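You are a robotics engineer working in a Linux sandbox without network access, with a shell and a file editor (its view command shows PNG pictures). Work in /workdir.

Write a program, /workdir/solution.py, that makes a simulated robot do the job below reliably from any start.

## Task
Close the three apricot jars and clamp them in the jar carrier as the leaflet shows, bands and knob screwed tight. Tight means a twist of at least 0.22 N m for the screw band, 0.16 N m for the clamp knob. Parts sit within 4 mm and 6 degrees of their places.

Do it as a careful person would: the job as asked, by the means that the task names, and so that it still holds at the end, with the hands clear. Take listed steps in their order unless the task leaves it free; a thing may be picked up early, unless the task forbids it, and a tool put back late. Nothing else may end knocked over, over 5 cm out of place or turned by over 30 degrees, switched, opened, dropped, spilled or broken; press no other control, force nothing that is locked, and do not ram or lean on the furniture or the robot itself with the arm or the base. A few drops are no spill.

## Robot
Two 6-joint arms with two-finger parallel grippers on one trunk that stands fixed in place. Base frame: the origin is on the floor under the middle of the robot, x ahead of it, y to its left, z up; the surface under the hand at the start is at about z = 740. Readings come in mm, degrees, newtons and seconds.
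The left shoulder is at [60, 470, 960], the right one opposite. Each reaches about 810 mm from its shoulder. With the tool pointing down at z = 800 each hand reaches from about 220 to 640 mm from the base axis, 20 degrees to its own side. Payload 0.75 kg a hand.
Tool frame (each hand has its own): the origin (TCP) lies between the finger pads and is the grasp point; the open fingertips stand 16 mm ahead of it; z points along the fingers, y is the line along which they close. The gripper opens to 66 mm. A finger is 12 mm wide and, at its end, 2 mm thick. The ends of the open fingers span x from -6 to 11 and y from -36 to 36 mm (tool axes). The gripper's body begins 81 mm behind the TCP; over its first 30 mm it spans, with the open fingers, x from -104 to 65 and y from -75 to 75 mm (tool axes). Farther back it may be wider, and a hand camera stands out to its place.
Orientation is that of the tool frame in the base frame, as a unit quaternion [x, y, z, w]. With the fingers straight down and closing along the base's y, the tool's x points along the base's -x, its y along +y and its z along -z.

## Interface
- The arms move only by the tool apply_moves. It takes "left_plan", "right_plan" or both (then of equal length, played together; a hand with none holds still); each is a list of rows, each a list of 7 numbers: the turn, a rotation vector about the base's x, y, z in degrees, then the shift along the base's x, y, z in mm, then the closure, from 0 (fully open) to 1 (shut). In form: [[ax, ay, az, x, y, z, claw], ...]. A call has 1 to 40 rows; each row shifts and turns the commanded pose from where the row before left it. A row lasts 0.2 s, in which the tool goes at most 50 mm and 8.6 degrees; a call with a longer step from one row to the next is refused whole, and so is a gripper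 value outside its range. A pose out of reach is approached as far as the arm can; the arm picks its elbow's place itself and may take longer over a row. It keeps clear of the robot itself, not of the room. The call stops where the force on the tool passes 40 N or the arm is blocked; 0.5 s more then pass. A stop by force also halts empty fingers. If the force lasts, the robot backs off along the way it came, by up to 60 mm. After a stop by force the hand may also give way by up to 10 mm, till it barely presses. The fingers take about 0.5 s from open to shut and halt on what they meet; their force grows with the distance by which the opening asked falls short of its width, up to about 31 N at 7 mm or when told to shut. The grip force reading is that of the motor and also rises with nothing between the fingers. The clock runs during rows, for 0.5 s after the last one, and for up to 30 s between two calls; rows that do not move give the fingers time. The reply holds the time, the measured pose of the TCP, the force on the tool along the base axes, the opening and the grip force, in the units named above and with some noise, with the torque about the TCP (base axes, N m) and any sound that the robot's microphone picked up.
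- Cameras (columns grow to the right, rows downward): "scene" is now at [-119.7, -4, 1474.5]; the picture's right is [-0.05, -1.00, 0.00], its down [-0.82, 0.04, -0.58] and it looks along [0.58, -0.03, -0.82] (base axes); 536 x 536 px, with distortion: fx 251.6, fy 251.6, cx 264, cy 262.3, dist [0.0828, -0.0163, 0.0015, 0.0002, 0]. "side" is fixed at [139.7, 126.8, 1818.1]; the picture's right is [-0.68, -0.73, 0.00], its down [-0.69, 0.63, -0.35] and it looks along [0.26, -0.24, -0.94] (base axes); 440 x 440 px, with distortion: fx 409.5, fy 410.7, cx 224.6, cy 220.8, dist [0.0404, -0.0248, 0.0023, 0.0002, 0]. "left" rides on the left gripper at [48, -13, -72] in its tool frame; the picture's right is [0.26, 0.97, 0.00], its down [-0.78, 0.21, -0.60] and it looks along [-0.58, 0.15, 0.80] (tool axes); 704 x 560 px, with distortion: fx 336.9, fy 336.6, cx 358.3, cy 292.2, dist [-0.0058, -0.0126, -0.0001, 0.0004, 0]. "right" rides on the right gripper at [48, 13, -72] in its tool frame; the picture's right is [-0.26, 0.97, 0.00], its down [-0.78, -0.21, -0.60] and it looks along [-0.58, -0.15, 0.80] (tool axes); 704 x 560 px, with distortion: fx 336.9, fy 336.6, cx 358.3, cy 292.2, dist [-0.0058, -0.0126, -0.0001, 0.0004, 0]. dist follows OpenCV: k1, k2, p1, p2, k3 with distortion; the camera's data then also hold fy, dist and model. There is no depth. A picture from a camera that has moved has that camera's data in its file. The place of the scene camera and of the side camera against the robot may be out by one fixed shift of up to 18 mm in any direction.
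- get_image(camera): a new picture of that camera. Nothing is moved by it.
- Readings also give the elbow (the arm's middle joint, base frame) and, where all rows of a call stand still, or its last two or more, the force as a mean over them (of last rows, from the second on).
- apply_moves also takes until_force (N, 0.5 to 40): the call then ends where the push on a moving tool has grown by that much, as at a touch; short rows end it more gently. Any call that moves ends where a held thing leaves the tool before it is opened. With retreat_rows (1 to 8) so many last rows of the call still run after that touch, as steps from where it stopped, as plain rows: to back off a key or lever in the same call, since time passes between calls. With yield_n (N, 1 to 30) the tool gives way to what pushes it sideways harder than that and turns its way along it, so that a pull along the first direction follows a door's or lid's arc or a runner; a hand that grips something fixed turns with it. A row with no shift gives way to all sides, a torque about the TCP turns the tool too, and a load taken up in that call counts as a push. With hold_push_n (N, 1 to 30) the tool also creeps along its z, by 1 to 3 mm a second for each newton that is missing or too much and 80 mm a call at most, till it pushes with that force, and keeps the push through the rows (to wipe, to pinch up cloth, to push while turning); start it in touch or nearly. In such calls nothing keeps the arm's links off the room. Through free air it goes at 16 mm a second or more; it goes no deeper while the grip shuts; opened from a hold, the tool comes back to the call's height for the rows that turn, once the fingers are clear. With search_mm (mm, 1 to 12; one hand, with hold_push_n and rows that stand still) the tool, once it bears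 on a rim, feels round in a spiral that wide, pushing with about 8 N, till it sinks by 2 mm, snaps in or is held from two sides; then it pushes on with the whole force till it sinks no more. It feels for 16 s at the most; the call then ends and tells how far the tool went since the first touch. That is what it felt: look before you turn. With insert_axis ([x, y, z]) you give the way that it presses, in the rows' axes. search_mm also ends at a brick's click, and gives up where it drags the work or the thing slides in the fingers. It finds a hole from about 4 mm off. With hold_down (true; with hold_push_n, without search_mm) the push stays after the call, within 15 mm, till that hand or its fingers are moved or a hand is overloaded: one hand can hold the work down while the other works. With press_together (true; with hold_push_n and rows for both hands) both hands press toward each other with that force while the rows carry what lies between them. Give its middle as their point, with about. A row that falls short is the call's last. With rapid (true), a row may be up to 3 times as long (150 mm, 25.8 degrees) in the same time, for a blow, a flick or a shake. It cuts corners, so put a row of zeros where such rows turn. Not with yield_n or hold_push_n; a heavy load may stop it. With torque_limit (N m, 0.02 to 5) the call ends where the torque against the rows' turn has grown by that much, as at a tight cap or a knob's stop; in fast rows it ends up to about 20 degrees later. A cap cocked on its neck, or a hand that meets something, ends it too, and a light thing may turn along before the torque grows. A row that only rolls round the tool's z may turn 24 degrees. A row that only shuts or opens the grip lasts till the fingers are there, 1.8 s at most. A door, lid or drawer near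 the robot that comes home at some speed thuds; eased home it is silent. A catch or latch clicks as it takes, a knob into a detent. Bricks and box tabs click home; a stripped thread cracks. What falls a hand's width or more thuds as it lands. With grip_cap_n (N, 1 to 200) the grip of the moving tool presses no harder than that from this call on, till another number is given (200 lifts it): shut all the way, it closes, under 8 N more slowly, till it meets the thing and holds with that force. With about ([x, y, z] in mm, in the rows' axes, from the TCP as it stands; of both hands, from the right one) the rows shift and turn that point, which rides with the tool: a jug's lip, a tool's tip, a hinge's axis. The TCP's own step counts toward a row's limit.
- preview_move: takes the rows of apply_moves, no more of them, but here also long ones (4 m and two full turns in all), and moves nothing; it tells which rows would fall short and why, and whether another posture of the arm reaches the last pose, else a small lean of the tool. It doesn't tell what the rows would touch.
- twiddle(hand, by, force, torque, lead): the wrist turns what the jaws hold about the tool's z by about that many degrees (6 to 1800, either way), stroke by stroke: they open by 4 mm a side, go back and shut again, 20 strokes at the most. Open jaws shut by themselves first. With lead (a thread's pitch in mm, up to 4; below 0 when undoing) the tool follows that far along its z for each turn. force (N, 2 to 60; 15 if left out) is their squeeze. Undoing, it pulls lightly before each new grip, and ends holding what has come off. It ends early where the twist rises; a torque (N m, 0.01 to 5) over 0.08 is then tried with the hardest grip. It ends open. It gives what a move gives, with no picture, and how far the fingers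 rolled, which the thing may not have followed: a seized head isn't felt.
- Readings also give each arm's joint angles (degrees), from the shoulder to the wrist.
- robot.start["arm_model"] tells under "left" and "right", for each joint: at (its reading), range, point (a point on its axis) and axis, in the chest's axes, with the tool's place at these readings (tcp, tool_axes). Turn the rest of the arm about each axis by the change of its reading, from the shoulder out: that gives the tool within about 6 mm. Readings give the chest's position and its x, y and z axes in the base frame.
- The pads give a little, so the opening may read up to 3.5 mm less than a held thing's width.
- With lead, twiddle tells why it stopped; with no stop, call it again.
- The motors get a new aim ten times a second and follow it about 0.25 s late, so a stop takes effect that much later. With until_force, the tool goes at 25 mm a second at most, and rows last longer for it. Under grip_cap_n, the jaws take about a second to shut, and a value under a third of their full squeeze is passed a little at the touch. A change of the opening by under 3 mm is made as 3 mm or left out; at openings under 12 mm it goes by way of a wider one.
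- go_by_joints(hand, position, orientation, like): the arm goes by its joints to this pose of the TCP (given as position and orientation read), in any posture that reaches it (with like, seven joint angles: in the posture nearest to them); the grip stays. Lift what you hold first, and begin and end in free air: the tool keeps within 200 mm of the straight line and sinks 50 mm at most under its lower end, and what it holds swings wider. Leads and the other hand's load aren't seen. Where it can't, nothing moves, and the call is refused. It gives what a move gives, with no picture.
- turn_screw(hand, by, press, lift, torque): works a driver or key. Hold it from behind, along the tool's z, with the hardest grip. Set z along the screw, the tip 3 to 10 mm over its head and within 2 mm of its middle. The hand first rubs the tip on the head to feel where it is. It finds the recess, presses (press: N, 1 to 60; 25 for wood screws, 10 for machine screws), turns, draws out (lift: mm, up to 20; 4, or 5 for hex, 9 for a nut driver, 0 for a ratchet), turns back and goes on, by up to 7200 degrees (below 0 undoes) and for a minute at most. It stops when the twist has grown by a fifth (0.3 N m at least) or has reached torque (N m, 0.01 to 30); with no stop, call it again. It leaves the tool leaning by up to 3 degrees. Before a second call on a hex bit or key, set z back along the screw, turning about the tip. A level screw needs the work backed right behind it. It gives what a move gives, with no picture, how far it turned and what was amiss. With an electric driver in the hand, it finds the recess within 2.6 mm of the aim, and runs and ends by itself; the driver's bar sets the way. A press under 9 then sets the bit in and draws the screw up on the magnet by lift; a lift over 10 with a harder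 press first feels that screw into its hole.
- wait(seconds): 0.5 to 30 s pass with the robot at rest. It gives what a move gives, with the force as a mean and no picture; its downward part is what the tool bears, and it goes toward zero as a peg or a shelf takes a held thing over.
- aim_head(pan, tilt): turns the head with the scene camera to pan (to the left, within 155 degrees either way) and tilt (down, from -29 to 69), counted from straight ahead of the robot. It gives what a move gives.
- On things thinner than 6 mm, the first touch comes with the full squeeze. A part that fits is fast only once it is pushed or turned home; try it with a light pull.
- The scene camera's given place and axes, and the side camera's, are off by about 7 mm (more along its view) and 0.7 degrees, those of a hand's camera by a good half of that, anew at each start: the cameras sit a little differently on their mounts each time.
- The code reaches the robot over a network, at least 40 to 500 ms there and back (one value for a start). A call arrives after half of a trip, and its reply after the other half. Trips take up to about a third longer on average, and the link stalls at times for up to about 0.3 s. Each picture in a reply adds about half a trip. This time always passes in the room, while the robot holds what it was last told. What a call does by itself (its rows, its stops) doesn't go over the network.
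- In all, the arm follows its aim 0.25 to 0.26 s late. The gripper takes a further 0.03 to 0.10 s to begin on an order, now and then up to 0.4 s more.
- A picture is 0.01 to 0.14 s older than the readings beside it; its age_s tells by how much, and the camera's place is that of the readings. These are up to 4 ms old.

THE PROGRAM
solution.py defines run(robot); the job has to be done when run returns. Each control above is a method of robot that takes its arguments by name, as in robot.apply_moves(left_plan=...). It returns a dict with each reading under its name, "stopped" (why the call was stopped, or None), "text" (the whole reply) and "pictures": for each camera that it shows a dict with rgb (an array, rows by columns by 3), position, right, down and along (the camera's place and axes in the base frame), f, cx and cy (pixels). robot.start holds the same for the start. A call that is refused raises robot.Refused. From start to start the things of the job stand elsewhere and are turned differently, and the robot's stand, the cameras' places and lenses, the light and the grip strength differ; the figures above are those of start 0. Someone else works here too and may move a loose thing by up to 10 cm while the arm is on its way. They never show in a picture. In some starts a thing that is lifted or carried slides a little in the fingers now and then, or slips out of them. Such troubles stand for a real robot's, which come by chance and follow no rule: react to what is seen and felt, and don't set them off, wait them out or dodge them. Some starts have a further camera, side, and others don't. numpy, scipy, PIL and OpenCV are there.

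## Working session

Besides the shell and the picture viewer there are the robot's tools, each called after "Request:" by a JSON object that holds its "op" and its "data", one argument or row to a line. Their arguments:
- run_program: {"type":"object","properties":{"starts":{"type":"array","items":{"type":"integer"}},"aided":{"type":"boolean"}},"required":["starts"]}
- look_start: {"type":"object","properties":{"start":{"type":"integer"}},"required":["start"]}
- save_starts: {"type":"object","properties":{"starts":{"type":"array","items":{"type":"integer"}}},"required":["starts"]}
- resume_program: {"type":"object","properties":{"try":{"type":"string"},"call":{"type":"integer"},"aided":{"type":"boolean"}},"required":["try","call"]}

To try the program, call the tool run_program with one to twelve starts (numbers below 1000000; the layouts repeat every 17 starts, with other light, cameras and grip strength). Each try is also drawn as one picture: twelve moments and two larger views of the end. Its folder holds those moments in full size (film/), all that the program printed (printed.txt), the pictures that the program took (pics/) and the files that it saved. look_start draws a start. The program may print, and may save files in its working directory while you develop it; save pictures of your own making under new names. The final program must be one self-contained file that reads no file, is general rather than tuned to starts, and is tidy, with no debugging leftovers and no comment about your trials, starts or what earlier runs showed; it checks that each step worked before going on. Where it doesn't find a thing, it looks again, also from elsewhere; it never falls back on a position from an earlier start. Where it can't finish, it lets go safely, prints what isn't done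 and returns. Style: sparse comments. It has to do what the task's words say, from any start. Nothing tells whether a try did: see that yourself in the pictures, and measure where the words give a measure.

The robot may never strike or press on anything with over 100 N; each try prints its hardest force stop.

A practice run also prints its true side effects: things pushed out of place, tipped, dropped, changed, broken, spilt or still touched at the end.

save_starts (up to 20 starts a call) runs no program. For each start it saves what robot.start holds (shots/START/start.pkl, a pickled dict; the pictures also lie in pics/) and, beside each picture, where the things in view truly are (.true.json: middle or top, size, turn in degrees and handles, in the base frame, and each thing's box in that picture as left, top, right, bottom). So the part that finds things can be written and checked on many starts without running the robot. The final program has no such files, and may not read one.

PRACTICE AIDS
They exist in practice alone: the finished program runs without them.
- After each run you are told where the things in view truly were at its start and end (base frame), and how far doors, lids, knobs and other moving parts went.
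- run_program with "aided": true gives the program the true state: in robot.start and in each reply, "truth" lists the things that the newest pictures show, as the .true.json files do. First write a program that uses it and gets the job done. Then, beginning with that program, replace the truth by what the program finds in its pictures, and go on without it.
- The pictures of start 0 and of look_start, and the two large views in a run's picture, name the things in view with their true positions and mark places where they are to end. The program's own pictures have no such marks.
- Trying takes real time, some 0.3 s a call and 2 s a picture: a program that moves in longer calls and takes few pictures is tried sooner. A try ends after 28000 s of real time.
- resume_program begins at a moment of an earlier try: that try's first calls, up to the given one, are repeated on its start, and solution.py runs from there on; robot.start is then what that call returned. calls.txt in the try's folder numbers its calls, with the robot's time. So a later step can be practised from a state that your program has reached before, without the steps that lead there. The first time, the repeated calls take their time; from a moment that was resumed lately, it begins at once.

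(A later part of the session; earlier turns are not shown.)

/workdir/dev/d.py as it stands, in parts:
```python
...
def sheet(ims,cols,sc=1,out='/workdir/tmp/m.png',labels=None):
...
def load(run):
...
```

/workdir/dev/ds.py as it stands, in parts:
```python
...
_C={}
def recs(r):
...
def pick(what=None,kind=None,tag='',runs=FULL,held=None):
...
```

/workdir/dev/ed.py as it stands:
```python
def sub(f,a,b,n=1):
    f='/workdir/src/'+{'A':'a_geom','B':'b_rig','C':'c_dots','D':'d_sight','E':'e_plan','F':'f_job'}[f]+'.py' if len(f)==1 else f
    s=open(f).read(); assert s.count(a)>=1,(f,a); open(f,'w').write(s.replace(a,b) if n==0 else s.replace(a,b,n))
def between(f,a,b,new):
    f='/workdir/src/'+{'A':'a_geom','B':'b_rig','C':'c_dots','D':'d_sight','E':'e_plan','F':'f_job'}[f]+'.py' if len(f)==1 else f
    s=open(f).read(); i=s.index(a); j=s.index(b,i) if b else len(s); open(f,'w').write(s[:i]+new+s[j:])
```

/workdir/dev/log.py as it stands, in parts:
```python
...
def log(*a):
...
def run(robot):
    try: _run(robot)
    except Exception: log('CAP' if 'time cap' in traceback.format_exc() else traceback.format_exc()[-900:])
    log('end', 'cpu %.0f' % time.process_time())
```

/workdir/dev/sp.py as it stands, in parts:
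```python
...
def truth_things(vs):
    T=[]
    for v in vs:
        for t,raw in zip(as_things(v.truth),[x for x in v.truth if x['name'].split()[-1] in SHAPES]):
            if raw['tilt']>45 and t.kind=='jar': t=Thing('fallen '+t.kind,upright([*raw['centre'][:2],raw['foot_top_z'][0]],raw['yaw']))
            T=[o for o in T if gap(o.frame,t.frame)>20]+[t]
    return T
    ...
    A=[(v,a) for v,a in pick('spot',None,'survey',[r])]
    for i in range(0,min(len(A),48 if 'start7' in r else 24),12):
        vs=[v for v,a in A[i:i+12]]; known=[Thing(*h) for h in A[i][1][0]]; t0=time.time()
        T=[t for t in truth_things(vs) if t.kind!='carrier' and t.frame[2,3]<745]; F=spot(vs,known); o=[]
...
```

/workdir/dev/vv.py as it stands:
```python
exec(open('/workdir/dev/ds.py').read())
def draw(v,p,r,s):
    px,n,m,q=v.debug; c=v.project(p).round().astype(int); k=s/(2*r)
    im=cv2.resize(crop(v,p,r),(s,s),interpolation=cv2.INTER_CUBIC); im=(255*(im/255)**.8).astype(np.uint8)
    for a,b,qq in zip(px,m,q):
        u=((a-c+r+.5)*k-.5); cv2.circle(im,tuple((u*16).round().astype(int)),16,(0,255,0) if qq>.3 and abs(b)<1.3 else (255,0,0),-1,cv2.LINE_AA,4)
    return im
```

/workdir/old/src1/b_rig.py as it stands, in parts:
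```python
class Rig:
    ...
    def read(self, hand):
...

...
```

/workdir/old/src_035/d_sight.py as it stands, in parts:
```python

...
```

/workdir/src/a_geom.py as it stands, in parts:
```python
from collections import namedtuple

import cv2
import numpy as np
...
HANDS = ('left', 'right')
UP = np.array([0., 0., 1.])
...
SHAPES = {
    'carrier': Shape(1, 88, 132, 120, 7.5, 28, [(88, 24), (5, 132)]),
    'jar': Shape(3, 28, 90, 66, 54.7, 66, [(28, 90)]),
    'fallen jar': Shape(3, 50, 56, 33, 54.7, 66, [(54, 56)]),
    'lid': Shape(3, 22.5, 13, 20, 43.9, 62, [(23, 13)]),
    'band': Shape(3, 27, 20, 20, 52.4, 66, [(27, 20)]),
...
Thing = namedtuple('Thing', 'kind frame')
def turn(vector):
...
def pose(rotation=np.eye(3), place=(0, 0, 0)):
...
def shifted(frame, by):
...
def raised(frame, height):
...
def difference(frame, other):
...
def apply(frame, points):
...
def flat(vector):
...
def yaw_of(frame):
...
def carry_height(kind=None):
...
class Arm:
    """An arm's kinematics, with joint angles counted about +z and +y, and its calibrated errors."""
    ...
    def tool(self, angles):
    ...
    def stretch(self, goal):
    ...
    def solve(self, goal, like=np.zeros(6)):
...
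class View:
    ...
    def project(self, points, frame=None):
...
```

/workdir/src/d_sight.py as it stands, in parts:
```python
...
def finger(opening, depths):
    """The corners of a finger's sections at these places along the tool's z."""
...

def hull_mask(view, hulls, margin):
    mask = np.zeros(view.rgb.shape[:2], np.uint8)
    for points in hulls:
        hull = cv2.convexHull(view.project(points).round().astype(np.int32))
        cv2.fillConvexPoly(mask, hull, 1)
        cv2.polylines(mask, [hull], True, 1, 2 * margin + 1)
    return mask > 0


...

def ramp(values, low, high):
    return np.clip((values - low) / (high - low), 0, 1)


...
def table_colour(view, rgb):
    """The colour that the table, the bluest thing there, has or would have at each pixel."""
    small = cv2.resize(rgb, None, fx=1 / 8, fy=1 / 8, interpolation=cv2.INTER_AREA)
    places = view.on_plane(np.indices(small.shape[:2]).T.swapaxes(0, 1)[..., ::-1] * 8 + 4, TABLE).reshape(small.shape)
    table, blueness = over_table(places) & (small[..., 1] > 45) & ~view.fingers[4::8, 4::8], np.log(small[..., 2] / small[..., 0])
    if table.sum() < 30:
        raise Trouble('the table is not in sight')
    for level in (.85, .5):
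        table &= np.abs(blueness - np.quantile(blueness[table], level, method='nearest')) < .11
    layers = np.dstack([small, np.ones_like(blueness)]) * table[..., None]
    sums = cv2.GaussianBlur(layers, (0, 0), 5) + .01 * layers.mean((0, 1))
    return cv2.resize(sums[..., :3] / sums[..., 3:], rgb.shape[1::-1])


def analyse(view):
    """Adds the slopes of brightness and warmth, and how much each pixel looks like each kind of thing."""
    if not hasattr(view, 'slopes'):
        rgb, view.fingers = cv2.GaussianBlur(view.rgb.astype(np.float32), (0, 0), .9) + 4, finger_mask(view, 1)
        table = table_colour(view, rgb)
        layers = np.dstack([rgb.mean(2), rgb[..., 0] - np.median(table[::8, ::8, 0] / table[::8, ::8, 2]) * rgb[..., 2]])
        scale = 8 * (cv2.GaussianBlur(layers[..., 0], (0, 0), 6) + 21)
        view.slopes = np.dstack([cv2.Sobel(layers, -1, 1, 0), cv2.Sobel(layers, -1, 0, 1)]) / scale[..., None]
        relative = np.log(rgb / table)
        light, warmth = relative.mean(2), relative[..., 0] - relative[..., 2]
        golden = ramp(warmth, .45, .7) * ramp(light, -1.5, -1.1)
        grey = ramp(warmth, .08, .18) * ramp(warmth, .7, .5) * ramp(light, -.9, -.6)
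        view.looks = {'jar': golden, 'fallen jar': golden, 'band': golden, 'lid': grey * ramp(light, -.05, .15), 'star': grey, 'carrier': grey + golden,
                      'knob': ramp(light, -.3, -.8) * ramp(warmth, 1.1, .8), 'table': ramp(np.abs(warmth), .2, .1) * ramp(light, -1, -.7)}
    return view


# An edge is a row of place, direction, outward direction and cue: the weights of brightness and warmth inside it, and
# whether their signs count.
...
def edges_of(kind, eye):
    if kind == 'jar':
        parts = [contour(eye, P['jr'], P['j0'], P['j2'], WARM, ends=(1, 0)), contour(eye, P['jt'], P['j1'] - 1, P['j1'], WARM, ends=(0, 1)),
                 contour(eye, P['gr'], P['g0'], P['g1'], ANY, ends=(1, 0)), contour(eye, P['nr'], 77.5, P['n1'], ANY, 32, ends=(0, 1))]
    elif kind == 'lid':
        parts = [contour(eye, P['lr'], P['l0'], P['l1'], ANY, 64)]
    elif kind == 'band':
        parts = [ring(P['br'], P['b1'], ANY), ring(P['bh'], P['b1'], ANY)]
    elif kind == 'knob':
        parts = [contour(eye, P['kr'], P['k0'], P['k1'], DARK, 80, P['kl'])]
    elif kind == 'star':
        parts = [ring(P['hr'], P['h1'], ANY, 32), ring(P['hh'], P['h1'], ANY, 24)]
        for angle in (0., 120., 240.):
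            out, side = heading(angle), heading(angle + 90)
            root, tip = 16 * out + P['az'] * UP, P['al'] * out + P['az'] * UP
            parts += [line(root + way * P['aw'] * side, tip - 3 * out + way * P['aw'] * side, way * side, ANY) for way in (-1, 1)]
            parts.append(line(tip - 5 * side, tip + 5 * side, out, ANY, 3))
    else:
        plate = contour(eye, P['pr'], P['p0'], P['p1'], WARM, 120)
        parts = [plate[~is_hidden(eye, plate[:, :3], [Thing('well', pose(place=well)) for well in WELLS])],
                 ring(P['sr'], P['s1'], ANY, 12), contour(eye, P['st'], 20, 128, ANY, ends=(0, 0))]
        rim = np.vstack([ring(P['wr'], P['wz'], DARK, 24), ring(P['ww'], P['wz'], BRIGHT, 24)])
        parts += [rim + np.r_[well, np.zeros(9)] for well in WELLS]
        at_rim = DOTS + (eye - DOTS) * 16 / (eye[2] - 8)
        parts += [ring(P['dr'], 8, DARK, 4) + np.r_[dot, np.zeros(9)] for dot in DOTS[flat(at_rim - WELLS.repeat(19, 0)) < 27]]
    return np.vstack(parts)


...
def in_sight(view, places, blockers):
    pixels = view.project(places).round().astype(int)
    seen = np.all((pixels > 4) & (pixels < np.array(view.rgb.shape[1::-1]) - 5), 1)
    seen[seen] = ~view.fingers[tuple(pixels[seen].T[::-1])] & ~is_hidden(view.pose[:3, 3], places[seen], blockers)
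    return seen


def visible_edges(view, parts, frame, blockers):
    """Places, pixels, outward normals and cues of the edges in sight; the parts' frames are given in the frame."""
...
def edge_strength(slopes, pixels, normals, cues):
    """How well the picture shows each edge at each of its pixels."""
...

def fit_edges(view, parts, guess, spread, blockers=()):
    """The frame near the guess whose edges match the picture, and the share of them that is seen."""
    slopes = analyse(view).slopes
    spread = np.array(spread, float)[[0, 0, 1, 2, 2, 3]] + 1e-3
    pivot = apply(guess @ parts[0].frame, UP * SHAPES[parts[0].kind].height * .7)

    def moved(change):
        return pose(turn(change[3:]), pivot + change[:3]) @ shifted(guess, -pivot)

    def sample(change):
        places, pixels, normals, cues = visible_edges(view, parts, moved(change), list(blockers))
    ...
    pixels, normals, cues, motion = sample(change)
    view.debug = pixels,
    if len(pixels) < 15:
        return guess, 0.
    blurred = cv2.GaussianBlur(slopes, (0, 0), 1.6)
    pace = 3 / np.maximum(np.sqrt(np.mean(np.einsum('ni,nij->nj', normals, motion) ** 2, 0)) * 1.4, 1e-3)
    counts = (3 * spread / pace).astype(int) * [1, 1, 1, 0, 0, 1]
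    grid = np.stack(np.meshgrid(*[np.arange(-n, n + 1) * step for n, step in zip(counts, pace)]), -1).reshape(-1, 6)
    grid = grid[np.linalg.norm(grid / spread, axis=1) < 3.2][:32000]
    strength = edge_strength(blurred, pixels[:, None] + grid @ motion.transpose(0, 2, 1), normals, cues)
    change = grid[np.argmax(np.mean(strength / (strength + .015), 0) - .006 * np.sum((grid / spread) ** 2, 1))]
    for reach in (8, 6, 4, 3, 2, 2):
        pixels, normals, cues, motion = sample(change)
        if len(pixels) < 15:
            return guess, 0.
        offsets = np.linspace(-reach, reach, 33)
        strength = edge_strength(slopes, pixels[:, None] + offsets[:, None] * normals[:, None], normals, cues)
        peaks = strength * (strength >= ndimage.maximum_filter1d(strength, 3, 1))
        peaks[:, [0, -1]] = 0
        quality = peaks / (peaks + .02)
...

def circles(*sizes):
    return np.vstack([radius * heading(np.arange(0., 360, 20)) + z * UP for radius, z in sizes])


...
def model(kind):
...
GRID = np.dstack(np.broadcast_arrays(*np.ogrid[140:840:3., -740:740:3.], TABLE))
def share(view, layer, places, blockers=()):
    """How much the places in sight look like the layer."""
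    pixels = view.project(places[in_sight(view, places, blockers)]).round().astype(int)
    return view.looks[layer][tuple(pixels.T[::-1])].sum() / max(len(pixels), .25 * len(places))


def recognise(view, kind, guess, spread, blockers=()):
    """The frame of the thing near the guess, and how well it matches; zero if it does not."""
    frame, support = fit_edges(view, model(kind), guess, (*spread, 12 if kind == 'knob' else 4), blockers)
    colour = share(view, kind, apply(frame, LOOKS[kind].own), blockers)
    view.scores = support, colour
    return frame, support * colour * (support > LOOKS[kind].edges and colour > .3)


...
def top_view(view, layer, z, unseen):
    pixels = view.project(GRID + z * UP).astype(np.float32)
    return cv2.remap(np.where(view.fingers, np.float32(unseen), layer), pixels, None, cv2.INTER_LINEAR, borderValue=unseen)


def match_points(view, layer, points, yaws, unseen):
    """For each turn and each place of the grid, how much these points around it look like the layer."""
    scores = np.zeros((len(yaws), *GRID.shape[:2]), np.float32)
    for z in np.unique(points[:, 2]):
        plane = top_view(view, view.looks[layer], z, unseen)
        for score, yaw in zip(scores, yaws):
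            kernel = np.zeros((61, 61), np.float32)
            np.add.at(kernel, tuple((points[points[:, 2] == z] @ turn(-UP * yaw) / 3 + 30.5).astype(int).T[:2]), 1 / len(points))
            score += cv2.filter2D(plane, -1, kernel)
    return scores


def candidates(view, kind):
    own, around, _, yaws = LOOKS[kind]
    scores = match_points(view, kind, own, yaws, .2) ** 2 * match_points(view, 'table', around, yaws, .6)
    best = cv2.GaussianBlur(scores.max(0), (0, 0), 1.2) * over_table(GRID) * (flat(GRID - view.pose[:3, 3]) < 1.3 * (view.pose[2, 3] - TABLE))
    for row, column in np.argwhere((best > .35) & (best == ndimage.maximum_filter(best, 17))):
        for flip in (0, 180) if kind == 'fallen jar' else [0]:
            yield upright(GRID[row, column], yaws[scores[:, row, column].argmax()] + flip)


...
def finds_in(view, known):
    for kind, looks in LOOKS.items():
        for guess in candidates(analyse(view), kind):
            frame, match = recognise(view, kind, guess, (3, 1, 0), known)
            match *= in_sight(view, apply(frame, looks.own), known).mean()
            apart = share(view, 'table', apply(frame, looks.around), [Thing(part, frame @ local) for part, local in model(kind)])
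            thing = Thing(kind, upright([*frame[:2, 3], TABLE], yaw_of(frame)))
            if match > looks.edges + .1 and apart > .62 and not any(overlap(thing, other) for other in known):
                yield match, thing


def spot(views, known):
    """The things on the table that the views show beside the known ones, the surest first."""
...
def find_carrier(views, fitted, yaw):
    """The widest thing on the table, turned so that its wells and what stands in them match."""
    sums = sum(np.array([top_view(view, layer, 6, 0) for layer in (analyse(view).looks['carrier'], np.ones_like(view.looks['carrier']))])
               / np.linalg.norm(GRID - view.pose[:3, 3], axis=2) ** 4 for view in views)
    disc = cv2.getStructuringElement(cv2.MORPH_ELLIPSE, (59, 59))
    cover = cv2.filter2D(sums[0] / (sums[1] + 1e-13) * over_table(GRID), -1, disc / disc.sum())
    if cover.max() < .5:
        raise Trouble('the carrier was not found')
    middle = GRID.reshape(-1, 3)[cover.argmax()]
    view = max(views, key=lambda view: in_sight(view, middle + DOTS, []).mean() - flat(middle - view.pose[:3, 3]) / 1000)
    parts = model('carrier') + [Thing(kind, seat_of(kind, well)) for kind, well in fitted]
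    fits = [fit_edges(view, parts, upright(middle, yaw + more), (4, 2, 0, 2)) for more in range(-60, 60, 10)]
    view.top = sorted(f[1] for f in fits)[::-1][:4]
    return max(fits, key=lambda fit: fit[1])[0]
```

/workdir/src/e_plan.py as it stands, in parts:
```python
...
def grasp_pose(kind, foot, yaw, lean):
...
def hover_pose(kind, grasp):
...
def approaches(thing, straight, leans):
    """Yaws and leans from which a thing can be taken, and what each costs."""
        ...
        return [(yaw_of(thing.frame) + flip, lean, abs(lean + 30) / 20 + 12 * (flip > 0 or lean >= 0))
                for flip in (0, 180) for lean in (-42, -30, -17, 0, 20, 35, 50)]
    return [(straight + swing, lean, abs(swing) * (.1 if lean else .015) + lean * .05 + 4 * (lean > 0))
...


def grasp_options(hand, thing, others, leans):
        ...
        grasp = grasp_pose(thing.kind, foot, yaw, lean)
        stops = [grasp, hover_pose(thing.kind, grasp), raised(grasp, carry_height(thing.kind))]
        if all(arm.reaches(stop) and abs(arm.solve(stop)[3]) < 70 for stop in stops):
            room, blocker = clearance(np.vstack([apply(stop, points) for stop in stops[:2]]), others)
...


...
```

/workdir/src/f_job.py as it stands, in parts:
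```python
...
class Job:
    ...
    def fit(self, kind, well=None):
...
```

View /workdir/tmp/m.png

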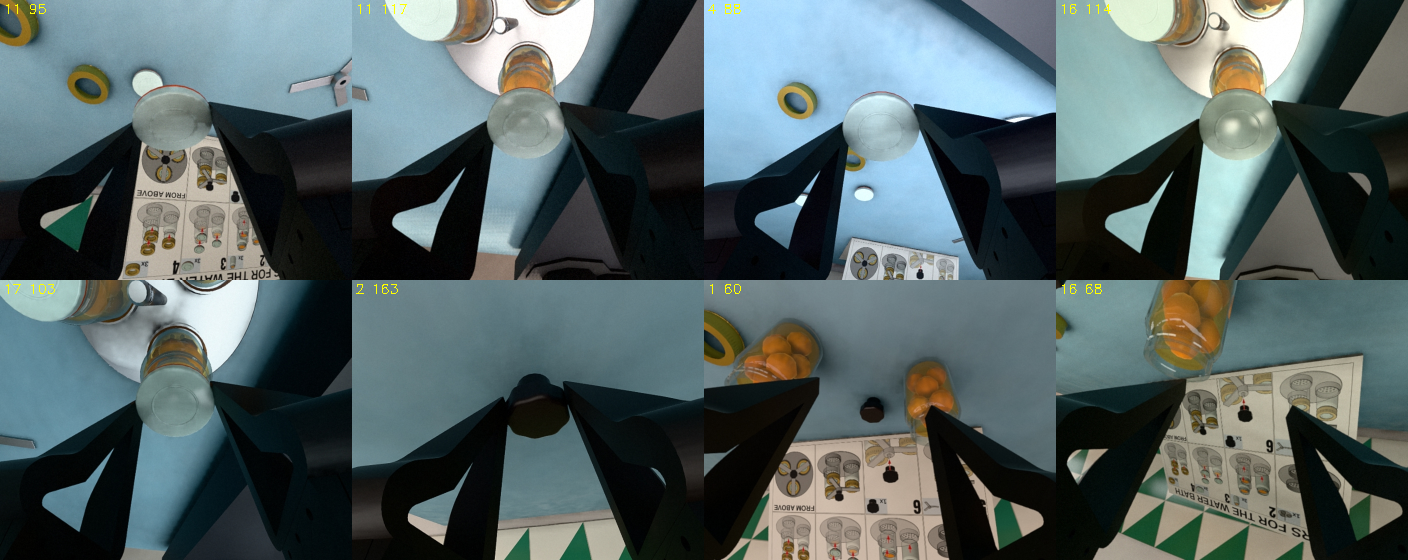

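```bash
cd /workdir; cat > tmp/e.py <<'E'
exec(open('dev/ed.py').read())
sub('A',"from collections import namedtuple\n","from collections import namedtuple\nfrom functools import lru_cache\n")
between('D',"def hull_mask(","def ramp(",'''@lru_cache(maxsize=1)
def finger_mask(view):
    mask = np.zeros(view.rgb.shape[:2], np.uint8)
    for span in ([16., 0], [0., -20], [-20., -45], [-45., -62]):
        for side in (1, -1):
            corners = apply(view.tool, finger(view.width, np.array(span)).reshape(-1, 3) * [1, side, 1])
            cv2.fillConvexPoly(mask, cv2.convexHull(view.project(corners).round().astype(np.int32)), 1)
    return cv2.dilate(mask, np.ones((3, 3))) > 0


''')
between('D',"def analyse(view):","# An edge is a row",'''@lru_cache(maxsize=1)
def analyse(view):
    """The slopes of brightness and warmth, and how much each pixel looks like each kind of thing."""
    rgb = cv2.GaussianBlur(view.rgb.astype(np.float32), (0, 0), .9) + 4
    table = table_colour(view, rgb)
    layers = np.dstack([rgb.mean(2), rgb[..., 0] - np.median(table[::8, ::8, 0] / table[::8, ::8, 2]) * rgb[..., 2]])
    scale = 8 * (cv2.GaussianBlur(layers[..., 0], (0, 0), 6) + 21)
    relative = np.log(rgb / table)
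    light, warmth = relative.mean(2), relative[..., 0] - relative[..., 2]
    golden = ramp(warmth, .45, .7) * ramp(light, -1.5, -1.1)
    grey = ramp(warmth, .08, .18) * ramp(warmth, .7, .5) * ramp(light, -.9, -.6)
    return {'slopes': np.dstack([cv2.Sobel(layers, -1, 1, 0), cv2.Sobel(layers, -1, 0, 1)]) / scale[..., None],
            'jar': golden, 'fallen jar': golden, 'band': golden, 'star': grey, 'carrier': grey + golden,
            'lid': grey * (1 + ramp(light, -.05, .15)) / 2, 'knob': ramp(light, -.3, -.8) * (1 - golden),
            'table': ramp(np.abs(warmth), .2, .1) * ramp(light, -1, -.7)}


''')
sub('D',"~view.fingers[4::8, 4::8]","~finger_mask(view)[4::8, 4::8]")
sub('D',"~view.fingers[tuple","~finger_mask(view)[tuple")
sub('D',"analyse(view).slopes","analyse(view)['slopes']")
sub('D',"view.looks[layer][tuple","analyse(view)[layer][tuple")
sub('D',"np.where(view.fingers,","np.where(finger_mask(view),")
sub('D',"top_view(view, view.looks[layer], z, unseen)","top_view(view, analyse(view)[layer], z, unseen)")
sub('D',"candidates(analyse(view), kind)","candidates(view, kind)")
sub('D',"colour > .3)","colour > .2)")
between('D',"    sums = sum(np.array([top_view","    disc =",'''    sums = sum(np.array([top_view(view, layer, 6, 0) for layer in (analyse(view)['carrier'], np.float32(1))])
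               / np.linalg.norm(GRID - view.pose[:3, 3], axis=2) ** 4 for view in views)
''')
between('D',"    grid = grid[np.linalg.norm(grid / spread","    for reach in (8",'''    grid, scores = grid[np.linalg.norm(grid / spread, axis=1) < 3.2], []
    for part in np.array_split(grid, len(grid) * len(pixels) // 100000 + 1):
        strength = edge_strength(blurred, pixels[:, None] + part @ motion.transpose(0, 2, 1), normals, cues)
        scores.append(np.mean(strength / (strength + .015), 0) - .006 * np.sum((part / spread) ** 2, 1))
    change = grid[np.argmax(np.concatenate(scores))]
''')
sub('E',"for lean in (-42, -30, -17, 0, 20, 35, 50)]","for lean in (-42, -30, -17, 0, 20, 35, 48, 58)]")
sub('E',"raised(grasp, carry_height(thing.kind))]\n        if all","raised(grasp, carry_height(thing.kind) - 60 * (lean > 55))]\n        if all")
sub('dev/sp.py',"        for v in vs:\n            for k in ('rgb','looks','slopes','fingers'): v.__dict__.pop(k)\n","        for v in vs: v.__dict__.pop('rgb')\n")
sub('dev/sp.py',"for i in range(0,min(len(A),48 if 'start7' in r else 24),12):","N=12 if r<'042' else 14\n    for i in range(0,min(len(A),4*N if 'start7' in r else 2*N),N):")
sub('dev/sp.py',"A[i:i+12]","A[i:i+N]")
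sub('dev/log.py',"log('end', 'cpu %.0f' % time.process_time())","import resource; log('end', 'cpu %.0f' % time.process_time(), 'MB', resource.getrusage(0).ru_maxrss // 1000)")
E
python tmp/e.py; cat > tmp/a.py <<'E'
exec(open('/workdir/dev/ds.py').read())
import resource
st=pickle.load(open('shots/0/start.pkl','rb'))
class H: pass
hs=[]
for s in HANDS: h=H(); h.arm=Arm(st,s); hs.append(h)
print(hs[0].arm.hand,resource.getrusage(0).ru_maxrss//1000)
vs=[v for v,a in pick('spot',None,'survey',['042_start7'])][-14:]; known=[Thing(*h) for h in [a for v,a in pick('spot',None,'survey',['042_start7'])][-1][0]]
print(resource.getrusage(0).ru_maxrss//1000); t0=time.time()
find_carrier(vs,[('jar',0),('jar',1)],0); F=spot(vs,known); print(resource.getrusage(0).ru_maxrss//1000,time.time()-t0)
t=[t for t in F if t.kind=='fallen jar'][0]; print(t.frame[:3,3],yaw_of(t.frame))
for h in hs:
    for yaw,lean,c in approaches(t,0,0):
        g=grasp_pose(t.kind,t.frame[:3,3],yaw,lean)
        if h.arm.stretch(g)<620: print(round(yaw),lean,[round(h.arm.stretch(s)) for s in (g,hover_pose(t.kind,g),raised(g,870))],h.arm.solve(g))
E
python tmp/a.py
```

```text
199.73287160605287 104
119
233 10.881457090377808
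[ 651.8 -126.4  740. ] -17.892160321543557
-18 35 [611, 590, 615] [ 38.5  80.7  11.2 -30.6  69.8  62.5]
-18 48 [594, 561, 594] [ 41.3  72.8  33.4 -49.9  56.5  81.6]
-18 58 [587, 541, 582] [ 43.2  72.4  39.9 -65.8  54.5  96. ]
162 -42 [602, 573, 603] [  40.1   75.9   24.8  -40.5   60.9 -107.6]
162 -30 [620, 602, 625] [  37.3   80.1   11.2  -25.5   72.2 -120.5]
```

```bash
cd /workdir; cat > dev/st.py <<'E'
import re,sys,glob,numpy as np
np.set_printoptions(precision=1,suppress=True,linewidth=200)
R={};T={};S={}
for f in sorted(x for r in sys.argv[1:] for x in glob.glob(f'/workdir/runs/{int(r):03d}_start*/out.txt')):
    last=None; s=f.split('start')[1].split('/')[0]
    for l in open(f):
        m=re.match(r'(\d+) #(\d+) m (\w+(?: jar)?) (\S+) \[(.*?)\] \[(.*?)\]',l)
        if m:
            d=np.array(m[5].split(),float); tag=m[4].split('/'); tag=tag[-1] if tag[-1]!='inspect' else 'insp'
            R.setdefault((m[3],tag),[]).append([np.hypot(*d[:2]),d[2],np.hypot(*d[3:5]),*map(float,m[6].split())])
        m=re.match(r'(\d+) #(\d+) (.*) call (\d+)',l) or re.match(r'(\d+) #(\d+) (end) cpu (\d+)',l)
        if m:
            if last: T.setdefault(last[0].rstrip(' 123'),[]).append((int(m[1])-last[1],s))
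            last=m[3],int(m[1])
        m=re.match(r'(\d+) #(\d+) sits (\w+) \[(.*?)\]',l)
        if m: d=np.array(m[4].split(),float); S.setdefault(m[3],[]).append([np.hypot(*d[:2]),d[2],np.hypot(*d[3:5]),abs(d[5])*(m[3]=='star')])
for k,A in sorted(R.items()):
    A=np.array(A); print(*k,len(A),'xy',np.quantile(A[:,0],[.5,1]),'z',np.quantile(A[:,1],[0,.5,1]),'tilt',np.quantile(A[:,2],[.5,1]),'e',np.quantile(A[:,3],[0,.5]).round(),'c',A[:,4].min().round())
for k,A in S.items(): A=np.array(A); print('sits',k,len(A),*np.quantile(A,[0,.5,1],0).T)
for k,A in T.items(): print(k,int(np.median([a[0] for a in A])),sorted(A)[-2:],end='; ')
E
python dev/st.py 42; grep -h -E "pull" runs/042_*/out.txt | cut -c1-60; for s in 1 2 15 13 17 22; do grep stroke runs/042_start$s/out.txt | awk '{ if ($NF>0.2) printf "%s ", $NF }'; echo; done
```

```text
band grab 25 xy [1.1 5.6] z [-2.   0.4  1.1] tilt [0. 0.] e [ 98. 100.] c 94.0
band insp 54 xy [0.9 2.2] z [-0.8  0.4  3.5] tilt [0.4 1.1] e [83. 98.] c 57.0
band offer 36 xy [0.1 0.6] z [-0.4  0.   0.4] tilt [0.2 0.9] e [94. 99.] c 78.0
band pick 25 xy [0.6 1. ] z [-0.3  0.3  1.2] tilt [0.2 0.5] e [ 96. 100.] c 70.0
band stand 7 xy [0.1 0.3] z [-0.1  0.   0.1] tilt [0.1 0.3] e [100. 100.] c 95.0
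jar grab 38 xy [2.2 7.2] z [-6.5 -0.5  2.8] tilt [0. 0.] e [39. 76.] c 68.0
jar insp 31 xy [0.7 1.4] z [-0.2  0.8  6.3] tilt [0.6 2. ] e [66. 78.] c 85.0
jar offer 62 xy [0.1 4.3] z [-6.9 -0.   4.1] tilt [0.1 3.2] e [80. 90.] c 50.0
jar pick 37 xy [1.2 3.6] z [-0.3  0.9  7.2] tilt [0.3 3.4] e [54. 93.] c 52.0
jar stand 8 xy [0.1 0.2] z [0.  0.  0.2] tilt [0.1 0.3] e [83. 87.] c 59.0
knob grab 10 xy [1.5 3.8] z [-1.2  0.   1.1] tilt [0. 0.] e [81. 95.] c 79.0
knob insp 18 xy [1.3 1.8] z [-1.6  0.1  3.5] tilt [0.6 1.2] e [88. 94.] c 90.0
knob offer 12 xy [0.2 0.4] z [-0.2 -0.1  0. ] tilt [0.4 0.8] e [90. 94.] c 36.0
knob pick 10 xy [0.6 2. ] z [-2.4 -0.3  0.4] tilt [1.5 3.9] e [72. 91.] c 31.0
knob stand 4 xy [0.6 0.9] z [-0.4 -0.2 -0.1] tilt [0.4 0.6] e [62. 83.] c 32.0
lid grab 41 xy [1.3 7.3] z [-2.1 -0.3  3.4] tilt [0. 0.] e [77. 97.] c 100.0
lid insp 39 xy [1.  3.3] z [-1.4 -0.5  4.8] tilt [0.6 1.9] e [ 94. 100.] c 100.0
lid offer 43 xy [0.1 0.7] z [-0.8  0.   0.6] tilt [0.5 4.1] e [ 87. 100.] c 31.0
lid pick 36 xy [0.5 3.8] z [-2.1  0.1  1. ] tilt [0.9 2.7] e [91. 98.] c 32.0
lid stand 20 xy [0.3 3.7] z [-0.7  0.2  4.1] tilt [0.6 2. ] e [ 98. 100.] c 49.0
star grab 8 xy [0.9 2.9] z [-2.  -0.1  1.4] tilt [0. 0.] e [91. 97.] c 92.0
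star insp 7 xy [0.6 1.2] z [-0.2  0.2  0.2] tilt [0.6 0.8] e [77. 84.] c 98.0
star offer 14 xy [0.2 1.5] z [-0.5  0.   1.4] tilt [0.2 2.1] e [86. 96.] c 91.0
star pick 8 xy [0.8 1.5] z [-1.4 -0.2  0.4] tilt [0.7 1. ] e [83. 96.] c 92.0
star stand 2 xy [0.1 0.1] z [-0.1 -0.1  0. ] tilt [0.2 0.2] e [83. 89.] c 88.0
sits jar 31 [0.2 0.7 1.4] [-0.2  0.8  6.3] [0.  0.6 2. ] [0. 0. 0.]
sits lid 21 [0.2 1.1 3.3] [-1.4 -0.5  4.8] [0.1 0.5 1.9] [0. 0. 0.]
sits band 18 [0.3 0.8 1.4] [5.2 5.8 7.5] [0.  0.3 0.6] [0. 0. 0.]
sits star 7 [0.4 0.6 1.2] [-0.2  0.2  0.2] [0.1 0.6 0.8] [0.2 0.6 5.6]
sits knob 6 [1.2 1.4 1.8] [4.9 5.7 7.4] [0.1 0.6 0.7] [0. 0. 0.]
setting up the carrier 284 [(316, '22'), (333, '4')]; setting on jar 75 [(143, '1'), (156, '17')]; setting on lid 77 [(169, '17'), (176, '16')]; setting on band 75 [(113, '1'), (137, '1')]; tightening band 170 [(193, '22'), (195, '1')]; setting on the star 85 [(125, '13'), (189, '2')]; setting on the knob 128 [(139, '15'), (182, '17')]; tightening the knob 289 [(307, '22'), (317, '2')]; 2057 #191 pull 271.24982025046114 0.1978131288634586
1786 #160 pull 271.42233779950595 0.19774448733733152
1756 #166 pull 271.558893806081 -0.18333578202464196
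1869 #188 pull 271.25433341378744 5.36213144837393
1901 #188 pull 271.22523073553793 8.65147512037413
1944 #188 pull 271.6059855524542 8.55562137605341
1972 #188 pull 271.80723277568575 0.2939191372501
1858 #186 pull 271.30908508476864 -0.0005071517782653245
1726 #159 pull 271.3843699115547 0.4217659335707822
0.42 0.36 0.37 0.29 
0.39 0.42 0.4 0.3 
0.35 0.38 0.43 0.48 
0.48 0.39 0.51 0.3 
0.39 0.39 0.41 0.29 
0.35 0.58 0.35 0.49 
```

```bash
cd /workdir; grep -H -E " m (jar|lid) " runs/042_*/out.txt | python -c "
import sys,re,numpy as np
for l in sys.stdin:
    d=np.array(re.search(r'\[(.*?)\]',l)[1].split(),float)
    if abs(d[2])>3 or ('grab' not in l and np.hypot(*d[:2])>2.8): print(l.strip().replace('runs/042_','').replace('/out.txt',''))"; grep -H "sits knob" runs/042_*/out.txt | cut -c10-; sed -n '/setting on the knob/,$p' runs/042_start15/out.txt | cut -c1-120 | head -24; sed -n '/setting on the star/,/setting on the knob/p' runs/042_start2/out.txt | cut -c1-120
```

```text
start1:525 #82 m jar fit/pick/grab [ 2.9  0.7 -4.9  0.  -0.   0. ] [39.2 86.6]
start1:543 #83 m jar fit/pick [-2.8 -0.2  4.7 -0.2 -0.2  0. ] [94.3 86.4]
start1:934 #124 m lid fit/inspect [ 1.   3.1  4.8  1.7 -0.9  0. ] [ 93.8 100. ]
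start11:125 #30 m jar shift/pick/grab [ 2.9 -1.7 -5.7 -0.   0.   0. ] [48.  82.4]
start11:138 #31 m jar clear/shift/pick [-1.8  2.2  6.2 -0.3  0.   0. ] [93.5 68.8]
start11:404 #67 m jar fit/pick [ 3.  -2.   0.6 -1.6 -3.   0. ] [61.7 62.6]
start11:412 #69 m jar fit/put_on/offer [-1.2  3.1 -0.1  2.9  1.3 -0. ] [84.6 64.6]
start11:581 #87 m lid fit/pick/grab [-3.6  1.   3.4  0.   0.  -0. ] [ 98.4 100. ]
start11:657 #97 m lid put_aside/set_down/stand [-2.7 -2.5  4.1  0.2 -0.3 -0. ] [100.  61.]
start13:446 #68 m jar fit/pick/grab [-5.  -1.5 -4.1 -0.  -0.   0. ] [58.2 96.3]
start13:463 #69 m jar fit/pick [-1.7 -1.5  5.3  0.4 -0.4 -0. ] [96.7 75.5]
start15:332 #58 m jar fit/pick/grab [ 3.9 -2.1 -5.6  0.  -0.   0. ] [41.8 95.7]
start15:341 #59 m jar fit/pick [-3.4 -0.9  5.  -0.1 -0.2  0. ] [94.9 74.2]
start15:406 #66 m jar fit/pick/grab [ 0.5  1.7 -3.3  0.  -0.  -0. ] [42.2 85.2]
start15:419 #67 m jar fit/pick [-1.6 -0.2  3.2 -0.  -0.2  0. ] [96.7 76. ]
start17:413 #66 m jar fit/inspect [-0.5 -0.5  3.3 -0.   0.3 -0. ] [72.3 91.5]
start17:547 #78 m jar fit/pick/grab [ 2.6  0.5 -3.8  0.  -0.   0. ] [53.7 68. ]
start17:558 #79 m jar fit/pick [-2.4  0.2  3.3 -0.3 -0.2  0. ] [96.  83.7]
start17:702 #94 m lid fetch/shift/pick [ 3.6  1.3 -2.1  0.6 -0.1  0. ] [98.  32.4]
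start2:371 #61 m jar fit/pick/grab [ 3.   0.3 -5.8 -0.  -0.   0. ] [47.7 89.8]
start2:381 #62 m jar fit/pick [0.7 1.4 5.1 0.  0.2 0. ] [57.8 85.6]
start2:390 #64 m jar fit/put_on/offer [-2.9  3.2  3.8 -0.5 -0.5  0. ] [95.1 86.5]
start2:444 #69 m jar fit/pick/grab [ 1.7  1.5 -4.9  0.  -0.   0. ] [48.6 85.7]
start2:459 #70 m jar fit/pick [-3.   1.8  7.2 -0.1 -0.3 -0. ] [95.2 84.5]
start22:462 #65 m jar fit/inspect [-0.8  0.6  6.3  1.1  1.7  0. ] [72.5 99.4]
start22:479 #67 m jar fit/put_on/offer [ 1.6 -1.5 -6.9 -1.  -1.9  0. ] [89.  76.9]
start4:349 #63 m jar fit/pick/grab [ 1.1 -2.4 -3.9  0.  -0.  -0. ] [59.5 75.2]
start4:362 #64 m jar fit/pick [-2.1 -0.4  5.  -0.4 -0.   0. ] [92.9 51.6]
start4:494 #79 m jar fit/pick/grab [ 2.9  1.2 -6.5 -0.  -0.   0. ] [58.1 81.9]
start4:504 #80 m jar fit/pick [-0.2  1.2  3.7  0.6  0.7  0. ] [54.2 83.1]
start4:512 #82 m jar fit/put_on/offer [ 1.1  4.1  4.1 -0.8  0.6 -0. ] [86.8 78. ]
start7:470 #82 m jar fit/pick/grab [ 5.3 -0.8 -4.1 -0.  -0.   0. ] [62.8 86.5]
start7:483 #83 m jar fit/pick [ 0.9  2.2  4.3 -0.3 -0.3  0. ] [57.4 75.7]
start7:492 #85 m jar fit/put_on/offer [-2.7  2.2 -3.4 -1.1 -0.7 -0. ] [87.4 72.9]
start1/out.txt:2070 #192 sits knob [ -0.4   1.1   5.5  -0.4  -0.6 -12.4]
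start13/out.txt:1798 #161 sits knob [ -1.7  -0.6   6.4   0.1  -0.1 -16.2]
start15/out.txt:1768 #167 sits knob [-1.4 -0.   4.9  0.6  0.1 -8.5]
start17/out.txt:1984 #189 sits knob [ -0.7  -1.2   7.4   0.2   0.1 -21.1]
start2/out.txt:1871 #187 sits knob [-1.3 -0.6  5.6  0.6  0.  -1.4]
start22/out.txt:1739 #160 sits knob [-1.1 -0.7  5.8  0.4 -0.5  7.6]
1629 #154 setting on the knob call 864
1641 #156 m knob shift/pick/grab [-3.  -1.6  0.1  0.  -0.  -0.6] [81.2 98.2]
1657 #157 m knob fetch/shift/pick [-1.8  0.5 -2.4  0.3  3.9 -1.6] [ 72.1 100. ]
1667 #159 m knob put_aside/set_down/stand [ 0.5  0.4 -0.1  0.   0.  -0.7] [62.3 98.4]
1692 #160 c fit/inspect [ 0.4 -0.3  0.3  0.1 -0.3 -0.2] 82
1700 #162 m knob fit/pick/grab [ 3.3  1.8 -0.1 -0.  -0.   2.7] [95.  96.6]
1717 #163 m knob fit/pick [ 0.5 -0.4  0.2 -0.7 -1.6  0.3] [89.6 96.8]
1721 #164 c fit/put_on/offer [-0.2  0.2  0.   0.  -0.3 -0.2] 87
1723 #165 m knob fit/put_on/offer [ 0.2 -0.  -0.  -0.2 -0.4 -0.1] [91.  96.2]
1725 #166 m knob fit/put_on/offer [ 0.1  0.  -0.1  0.1 -0.2 -0.1] [91.  96.4]
1755 #166 stroke 272 0.02
1756 #166 pull 271.558893806081 -0.18333578202464196
1768 #167 c fit/inspect [-0.4  0.4  0.3  0.1 -0.1  0.5] 81
1768 #167 m knob fit/inspect [-1.4 -0.  -1.6  0.6  0.1 -8.5] [88.8 98.9]
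1768 #167 sits knob [-1.4 -0.   4.9  0.6  0.1 -8.5]
1768 #167 tightening the knob call 933
1776 #168 c tighten/inspect [-0.3  0.2  0.7 -0.  -0.1  0.1] 87
1802 #169 c tighten/inspect [ 0.5 -0.4  0.3  0.  -0.1 -0. ] 81
1802 #169 m knob tighten/inspect [-1.3  0.3  0.7  1.2  0.  -8.6] [87.5 94.4]
1827 #169 stroke 271 0.01
1855 #169 stroke 272 0.01
1880 #169 stroke 272 -0.0
1911 #169 stroke 272 -0.01
1940 #169 stroke 272 -0.0
1474 #141 setting on the star call 720
1485 #143 m star shift/pick/grab [-0.1 -0.5  0.5  0.  -0.   0.1] [99.1 91.7]
1499 #144 m star fetch/shift/pick [ 0.6  0.1 -1.4 -0.5 -0.5  3.8] [83.1 94.1]
1506 #146 m star put_aside/set_down/stand [ 0.1 -0.  -0.   0.2 -0.1  0.2] [83.1 88.4]
1532 #147 c fit/inspect [-0.1  0.2  0.6  0.2 -0.2 -0. ] 88
1541 #149 m star fit/pick/grab [-2.9  0.2  1.4  0.  -0.  -0.9] [ 94.7 100. ]
1553 #150 m star fit/pick [-0.3  0.5  0.2  0.3 -0.   0.1] [ 95.9 100. ]
1558 #151 c fit/put_on/offer [-0.2 -0.  -0.5  0.2 -0.1 -0. ] 76
1560 #152 m star fit/put_on/offer [ 0.  -0.1 -0.1  0.  -0.1 -2.6] [ 94.9 100. ]
1563 #153 m star fit/put_on/offer [-0.  0. -0. -0.  0.  0.] [ 93. 100.]
1607 #154 c fit/inspect [-0.3  0.1  0.3  0.2 -0.5  0.2] 88
1607 #154 m star fit/inspect [ 0.3 -0.5  0.2  0.2 -0.4 -5.6] [ 85.1 100. ]
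1607 #154 sits star [ 0.3 -0.5  0.2  0.2 -0.4 -5.6]
1619 #155 c fit/put_on/offer [ 0.5  0.1  0.3  0.  -0.1 -0.3] 90
1621 #156 m star fit/put_on/offer [ 0.5 -0.5  0.5 -0.   0.2  2.9] [ 98.2 100. ]
1624 #157 m star fit/put_on/offer [ 0.2 -0.3 -0.4  0.1 -0.2 -0. ] [ 96.5 100. ]
1663 #158 c fit/inspect [ 0.3 -0.2  0.5  0.2 -0.2 -0. ] 84
1663 #158 m star fit/inspect [-1.2  0.3 -0.   0.4 -0.4  1.6] [ 76.9 100. ]
1663 #158 sits star [-1.2  0.3 -0.   0.4 -0.4  1.6]
1663 #158 setting on the knob call 822
```

```bash
cd /workdir; cat > tmp/a.py <<'E'
exec(open('/workdir/dev/vv.py').read())
ims=[];L=[]
for s,n in ((1,82),(11,30),(15,58),(2,61),(2,62),(4,80),(7,83),(22,65)):
    for w,v,a in recs('042_start%d'%s):
        if v.n==n and w=='measure':
            f,sp=fit_edges(v,model('jar'),a[1],(*a[2],4)); c=apply(f,60*UP); r=int(337*50/np.linalg.norm(c-v.pose[:3,3]))
            ims.append(draw(v,c,r,380)); L.append('%d %d %.2f'%(s,n,sp))
sheet(ims,4,1,labels=L)
E
python tmp/a.py
```

```text
(no output)
```

View /workdir/tmp/m.png

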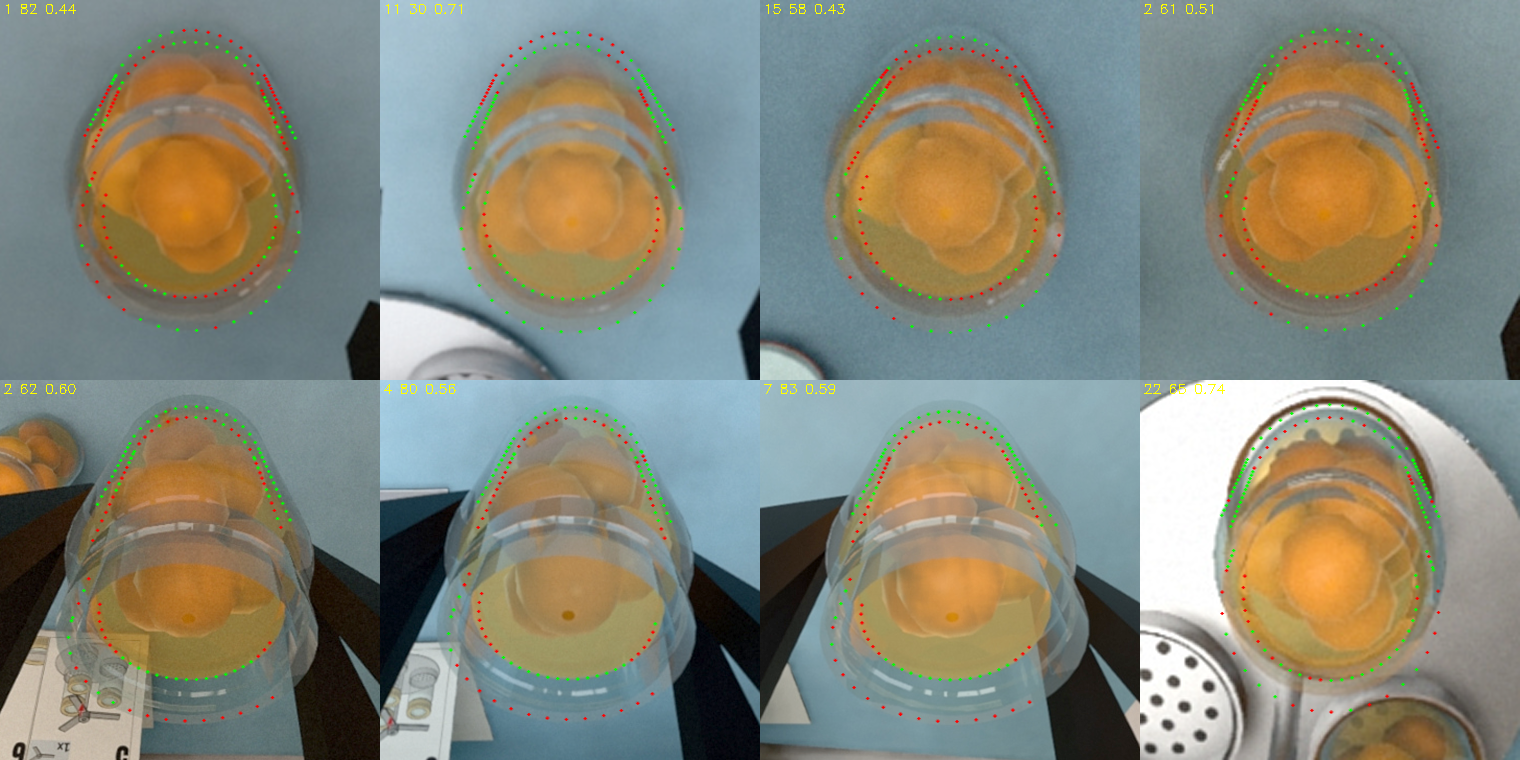

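```bash
cd /workdir; cat > tmp/e.py <<'E'
exec(open('dev/ed.py').read())
between('D',"def fit_edges(","def circles(",'''class EdgeFit:
    """Matches the edges of some parts to a view; a change is a shift and a turn of their guessed frame."""

    def __init__(self, view, parts, guess, spread, blockers):
        self.view, self.parts, self.guess, self.blockers = view, parts, guess, list(blockers)
        self.spread = np.array(spread, float)[[0, 0, 1, 2, 2, 3]] + 1e-3
        self.pivot = apply(guess @ parts[0].frame, UP * SHAPES[parts[0].kind].height * .7)

    def frame(self, change):
        return pose(turn(change[3:]), self.pivot + change[:3]) @ shifted(self.guess, -self.pivot)

    def sample(self, change):
        places, pixels, normals, cues = visible_edges(self.view, self.parts, self.frame(change), self.blockers)
        if len(pixels) < 15:
            raise LookupError
        steps = [*np.eye(3), *(np.cross(np.radians(axis), places - self.pivot - change[:3]) for axis in np.eye(3))]
        return pixels, normals, cues, np.stack([self.view.project(places + step) - pixels for step in steps], -1)

    def search(self):
        """The best change on a coarse grid."""
        pixels, normals, cues, motion = self.sample(np.zeros(6))
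        blurred = cv2.GaussianBlur(analyse(self.view)['slopes'], (0, 0), 1.6)
        pace = 2.1 / np.maximum(np.sqrt(np.mean(np.einsum('ni,nij->nj', normals, motion) ** 2, 0)), 1e-3)
        counts = (3 * self.spread / pace).astype(int) * [1, 1, 1, 0, 0, 1]
        grid = np.stack(np.meshgrid(*[np.arange(-n, n + 1) * step for n, step in zip(counts, pace)]), -1).reshape(-1, 6)
        grid, scores = grid[np.linalg.norm(grid / self.spread, axis=1) < 3.2], []
        for part in np.array_split(grid, len(grid) * len(pixels) // 100000 + 1):
            strength = edge_strength(blurred, pixels[:, None] + part @ motion.transpose(0, 2, 1), normals, cues)
            scores.append(np.mean(strength / (strength + .015), 0) - .006 * np.sum((part / self.spread) ** 2, 1))
        return grid[np.argmax(np.concatenate(scores))]

    def refine(self, change, reaches):
        """Draws the edges to the nearest ones in the picture; gives a score, the share that is seen and the frame."""
        for reach in reaches:
            pixels, normals, cues, motion = self.sample(change)
            offsets, motion = np.linspace(-reach, reach, 33), np.einsum('ni,nij->nj', normals, motion)
            strength = edge_strength(analyse(self.view)['slopes'], pixels[:, None] + offsets[:, None] * normals[:, None], normals, cues)
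            peaks = strength * (strength >= ndimage.maximum_filter1d(strength, 3, 1))
            peaks[:, [0, -1]] = 0
            best = np.argmax(peaks / (peaks + .02) * np.exp(-.5 * (offsets / reach) ** 2), 1)
            peaks, step = peaks[np.arange(len(best)), best], np.zeros(6)
            for _ in range(4):
                weighted = motion.T * peaks / (peaks + .02) / (1 + ((offsets[best] - motion @ step) / (reach / 3)) ** 2) / 2
                step = np.linalg.solve(weighted @ motion + np.diag(self.spread ** -2), weighted @ offsets[best] - change / self.spread ** 2)
            change, misses = change + step, offsets[best] - motion @ step
        score = np.mean(peaks / (peaks + .01) * np.exp(-.5 * misses ** 2)) - .004 * np.sum((change / self.spread) ** 2)
        return score, np.mean((peaks > .0086) & (np.abs(misses) < 1.3)), self.frame(change), (pixels, normals, misses, peaks / (peaks + .02))


def fit_edges(view, parts, guess, spread, blockers=()):
    """The frame near the guess whose edges match the picture, and the share of them that is seen."""
    fit, view.debug = EdgeFit(view, parts, guess, spread, blockers), ([],)
    sight = np.r_[fit.pivot - view.pose[:3, 3], 0, 0, 0]
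    try:
        change = fit.search()
        results = [fit.refine(change, (8, 6, 4, 3, 2, 2))]
        if spread[1] > 2:    # edges that run side by side also match at wrong distances
            starts = [np.zeros(6), *(change + sight / np.linalg.norm(sight) * step for step in (-8, -4, 0, 4))]
            results += [fit.refine(start, (4, 3, 3, 2, 2)) for start in starts]
    except LookupError:
        return guess, 0.
    _, support, frame, view.debug = max(results, key=lambda result: result[0])
    return frame, support


''')
E
python tmp/e.py; cat > dev/jv.py <<'E'
exec(open('/workdir/dev/vv.py').read())
np.set_printoptions(precision=1)
RUNS=sorted(p.split('/')[-2] for p in glob.glob('/workdir/runs/042_start*/shots.pkl'))
def ev(kind):
    R={}
    for r in RUNS:
        last=None
        for v,a in pick('measure',kind,'',[r]):
            held=a[3]; g=v.tool@last if held and last is not None else a[1]
            if held and last is None: g=shifted(g,-UP*lastz)
            f,m=recognise(v,kind,g,a[2]); d=difference(f,g); v.__dict__.pop('rgb')
            tag=v.tag.split('/')[-1]; last=np.linalg.inv(v.tool)@f if held else None
            if not held: lastz=(_OLD[r,v.n]-d[2]) if (r,v.n) in _OLD else 0
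            if v.scores[1]>.2: R.setdefault(tag,[]).append([flat(d),d[2],v.scores[0]*100,int(r[9:])*1000+v.n])
    for k,A in R.items():
        A=np.array(A); print(kind,k,len(A),'xy',np.quantile(A[:,0],[.5,.9,1]),'z',np.quantile(A[:,1],[0,.1,.5,.9,1]),'e',np.quantile(A[:,2],[0,.1,.5]),A[np.argsort(A[:,2])[:3],3].astype(int))
import re
_OLD={(r,int(m[1])):float(m[2].split()[2]) for r in RUNS for m in re.finditer(r'#(\d+) m \w+ \S+grab \[(.*?)\]',open(f'/workdir/runs/{r}/out.txt').read())}
if __name__=='__main__':
    for k in sys.argv[1:]: ev(k)
E
time python dev/jv.py jar; sed -i "s/P\['g1'\], ANY, ends=(1, 0))/P['g1'], ANY, ends=(1, 1))/" src/d_sight.py; python dev/jv.py jar
```

```text
jar grab 38 xy [1.7 4.4 7.2] z [-3.6 -0.9 -0.2  1.4  3. ] e [53.4 66.4 75.8] [ 2069 13068 17061]
jar pick 37 xy [1.  3.1 3.9] z [-0.3  0.1  0.6  1.9  5.4] e [66.9 83.  93.5] [ 4080  7083 16085]
jar offer 62 xy [0.1 0.3 2.7] z [-6.9 -0.1  0.   0.2  0.2] e [53.3 84.3 89.4] [ 7085  7086 11082]
jar inspect 31 xy [0.7 1.2 1.4] z [-0.2  0.   1.1  2.1  3.3] e [67.1 74.  79.7] [16095  1058  4076]
jar stand 8 xy [0.1 0.1 0.1] z [-0.  -0.   0.   0.1  0.1] e [83.9 84.3 88. ] [16087  1079  1092]
jar grab 38 xy [1.7 4.4 7.2] z [-4.9 -1.  -0.2  1.4  3.1] e [50.6 62.8 71.8] [ 2069  2061 13068]
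jar pick 37 xy [1.  3.1 3.9] z [-0.3  0.1  0.5  1.9  7.1] e [57.3 79.9 85.9] [ 4080  7083 16085]
jar offer 62 xy [0.1 0.3 2.8] z [-8.2 -0.1  0.   0.1  0.3] e [75.8 78.6 83. ] [11082  1085  4082]
jar inspect 31 xy [0.8 1.2 1.5] z [-0.5  0.1  0.6  1.7  2.4] e [69.1 72.9 77.9] [ 1058 16095 15079]
jar stand 8 xy [0.1 0.1 0.1] z [-0.  -0.   0.   0.1  0.1] e [78.8 79.1 82.9] [ 1079 16087 11076]
real	0m30.687s
user	0m30.137s
sys	0m0.332s
```

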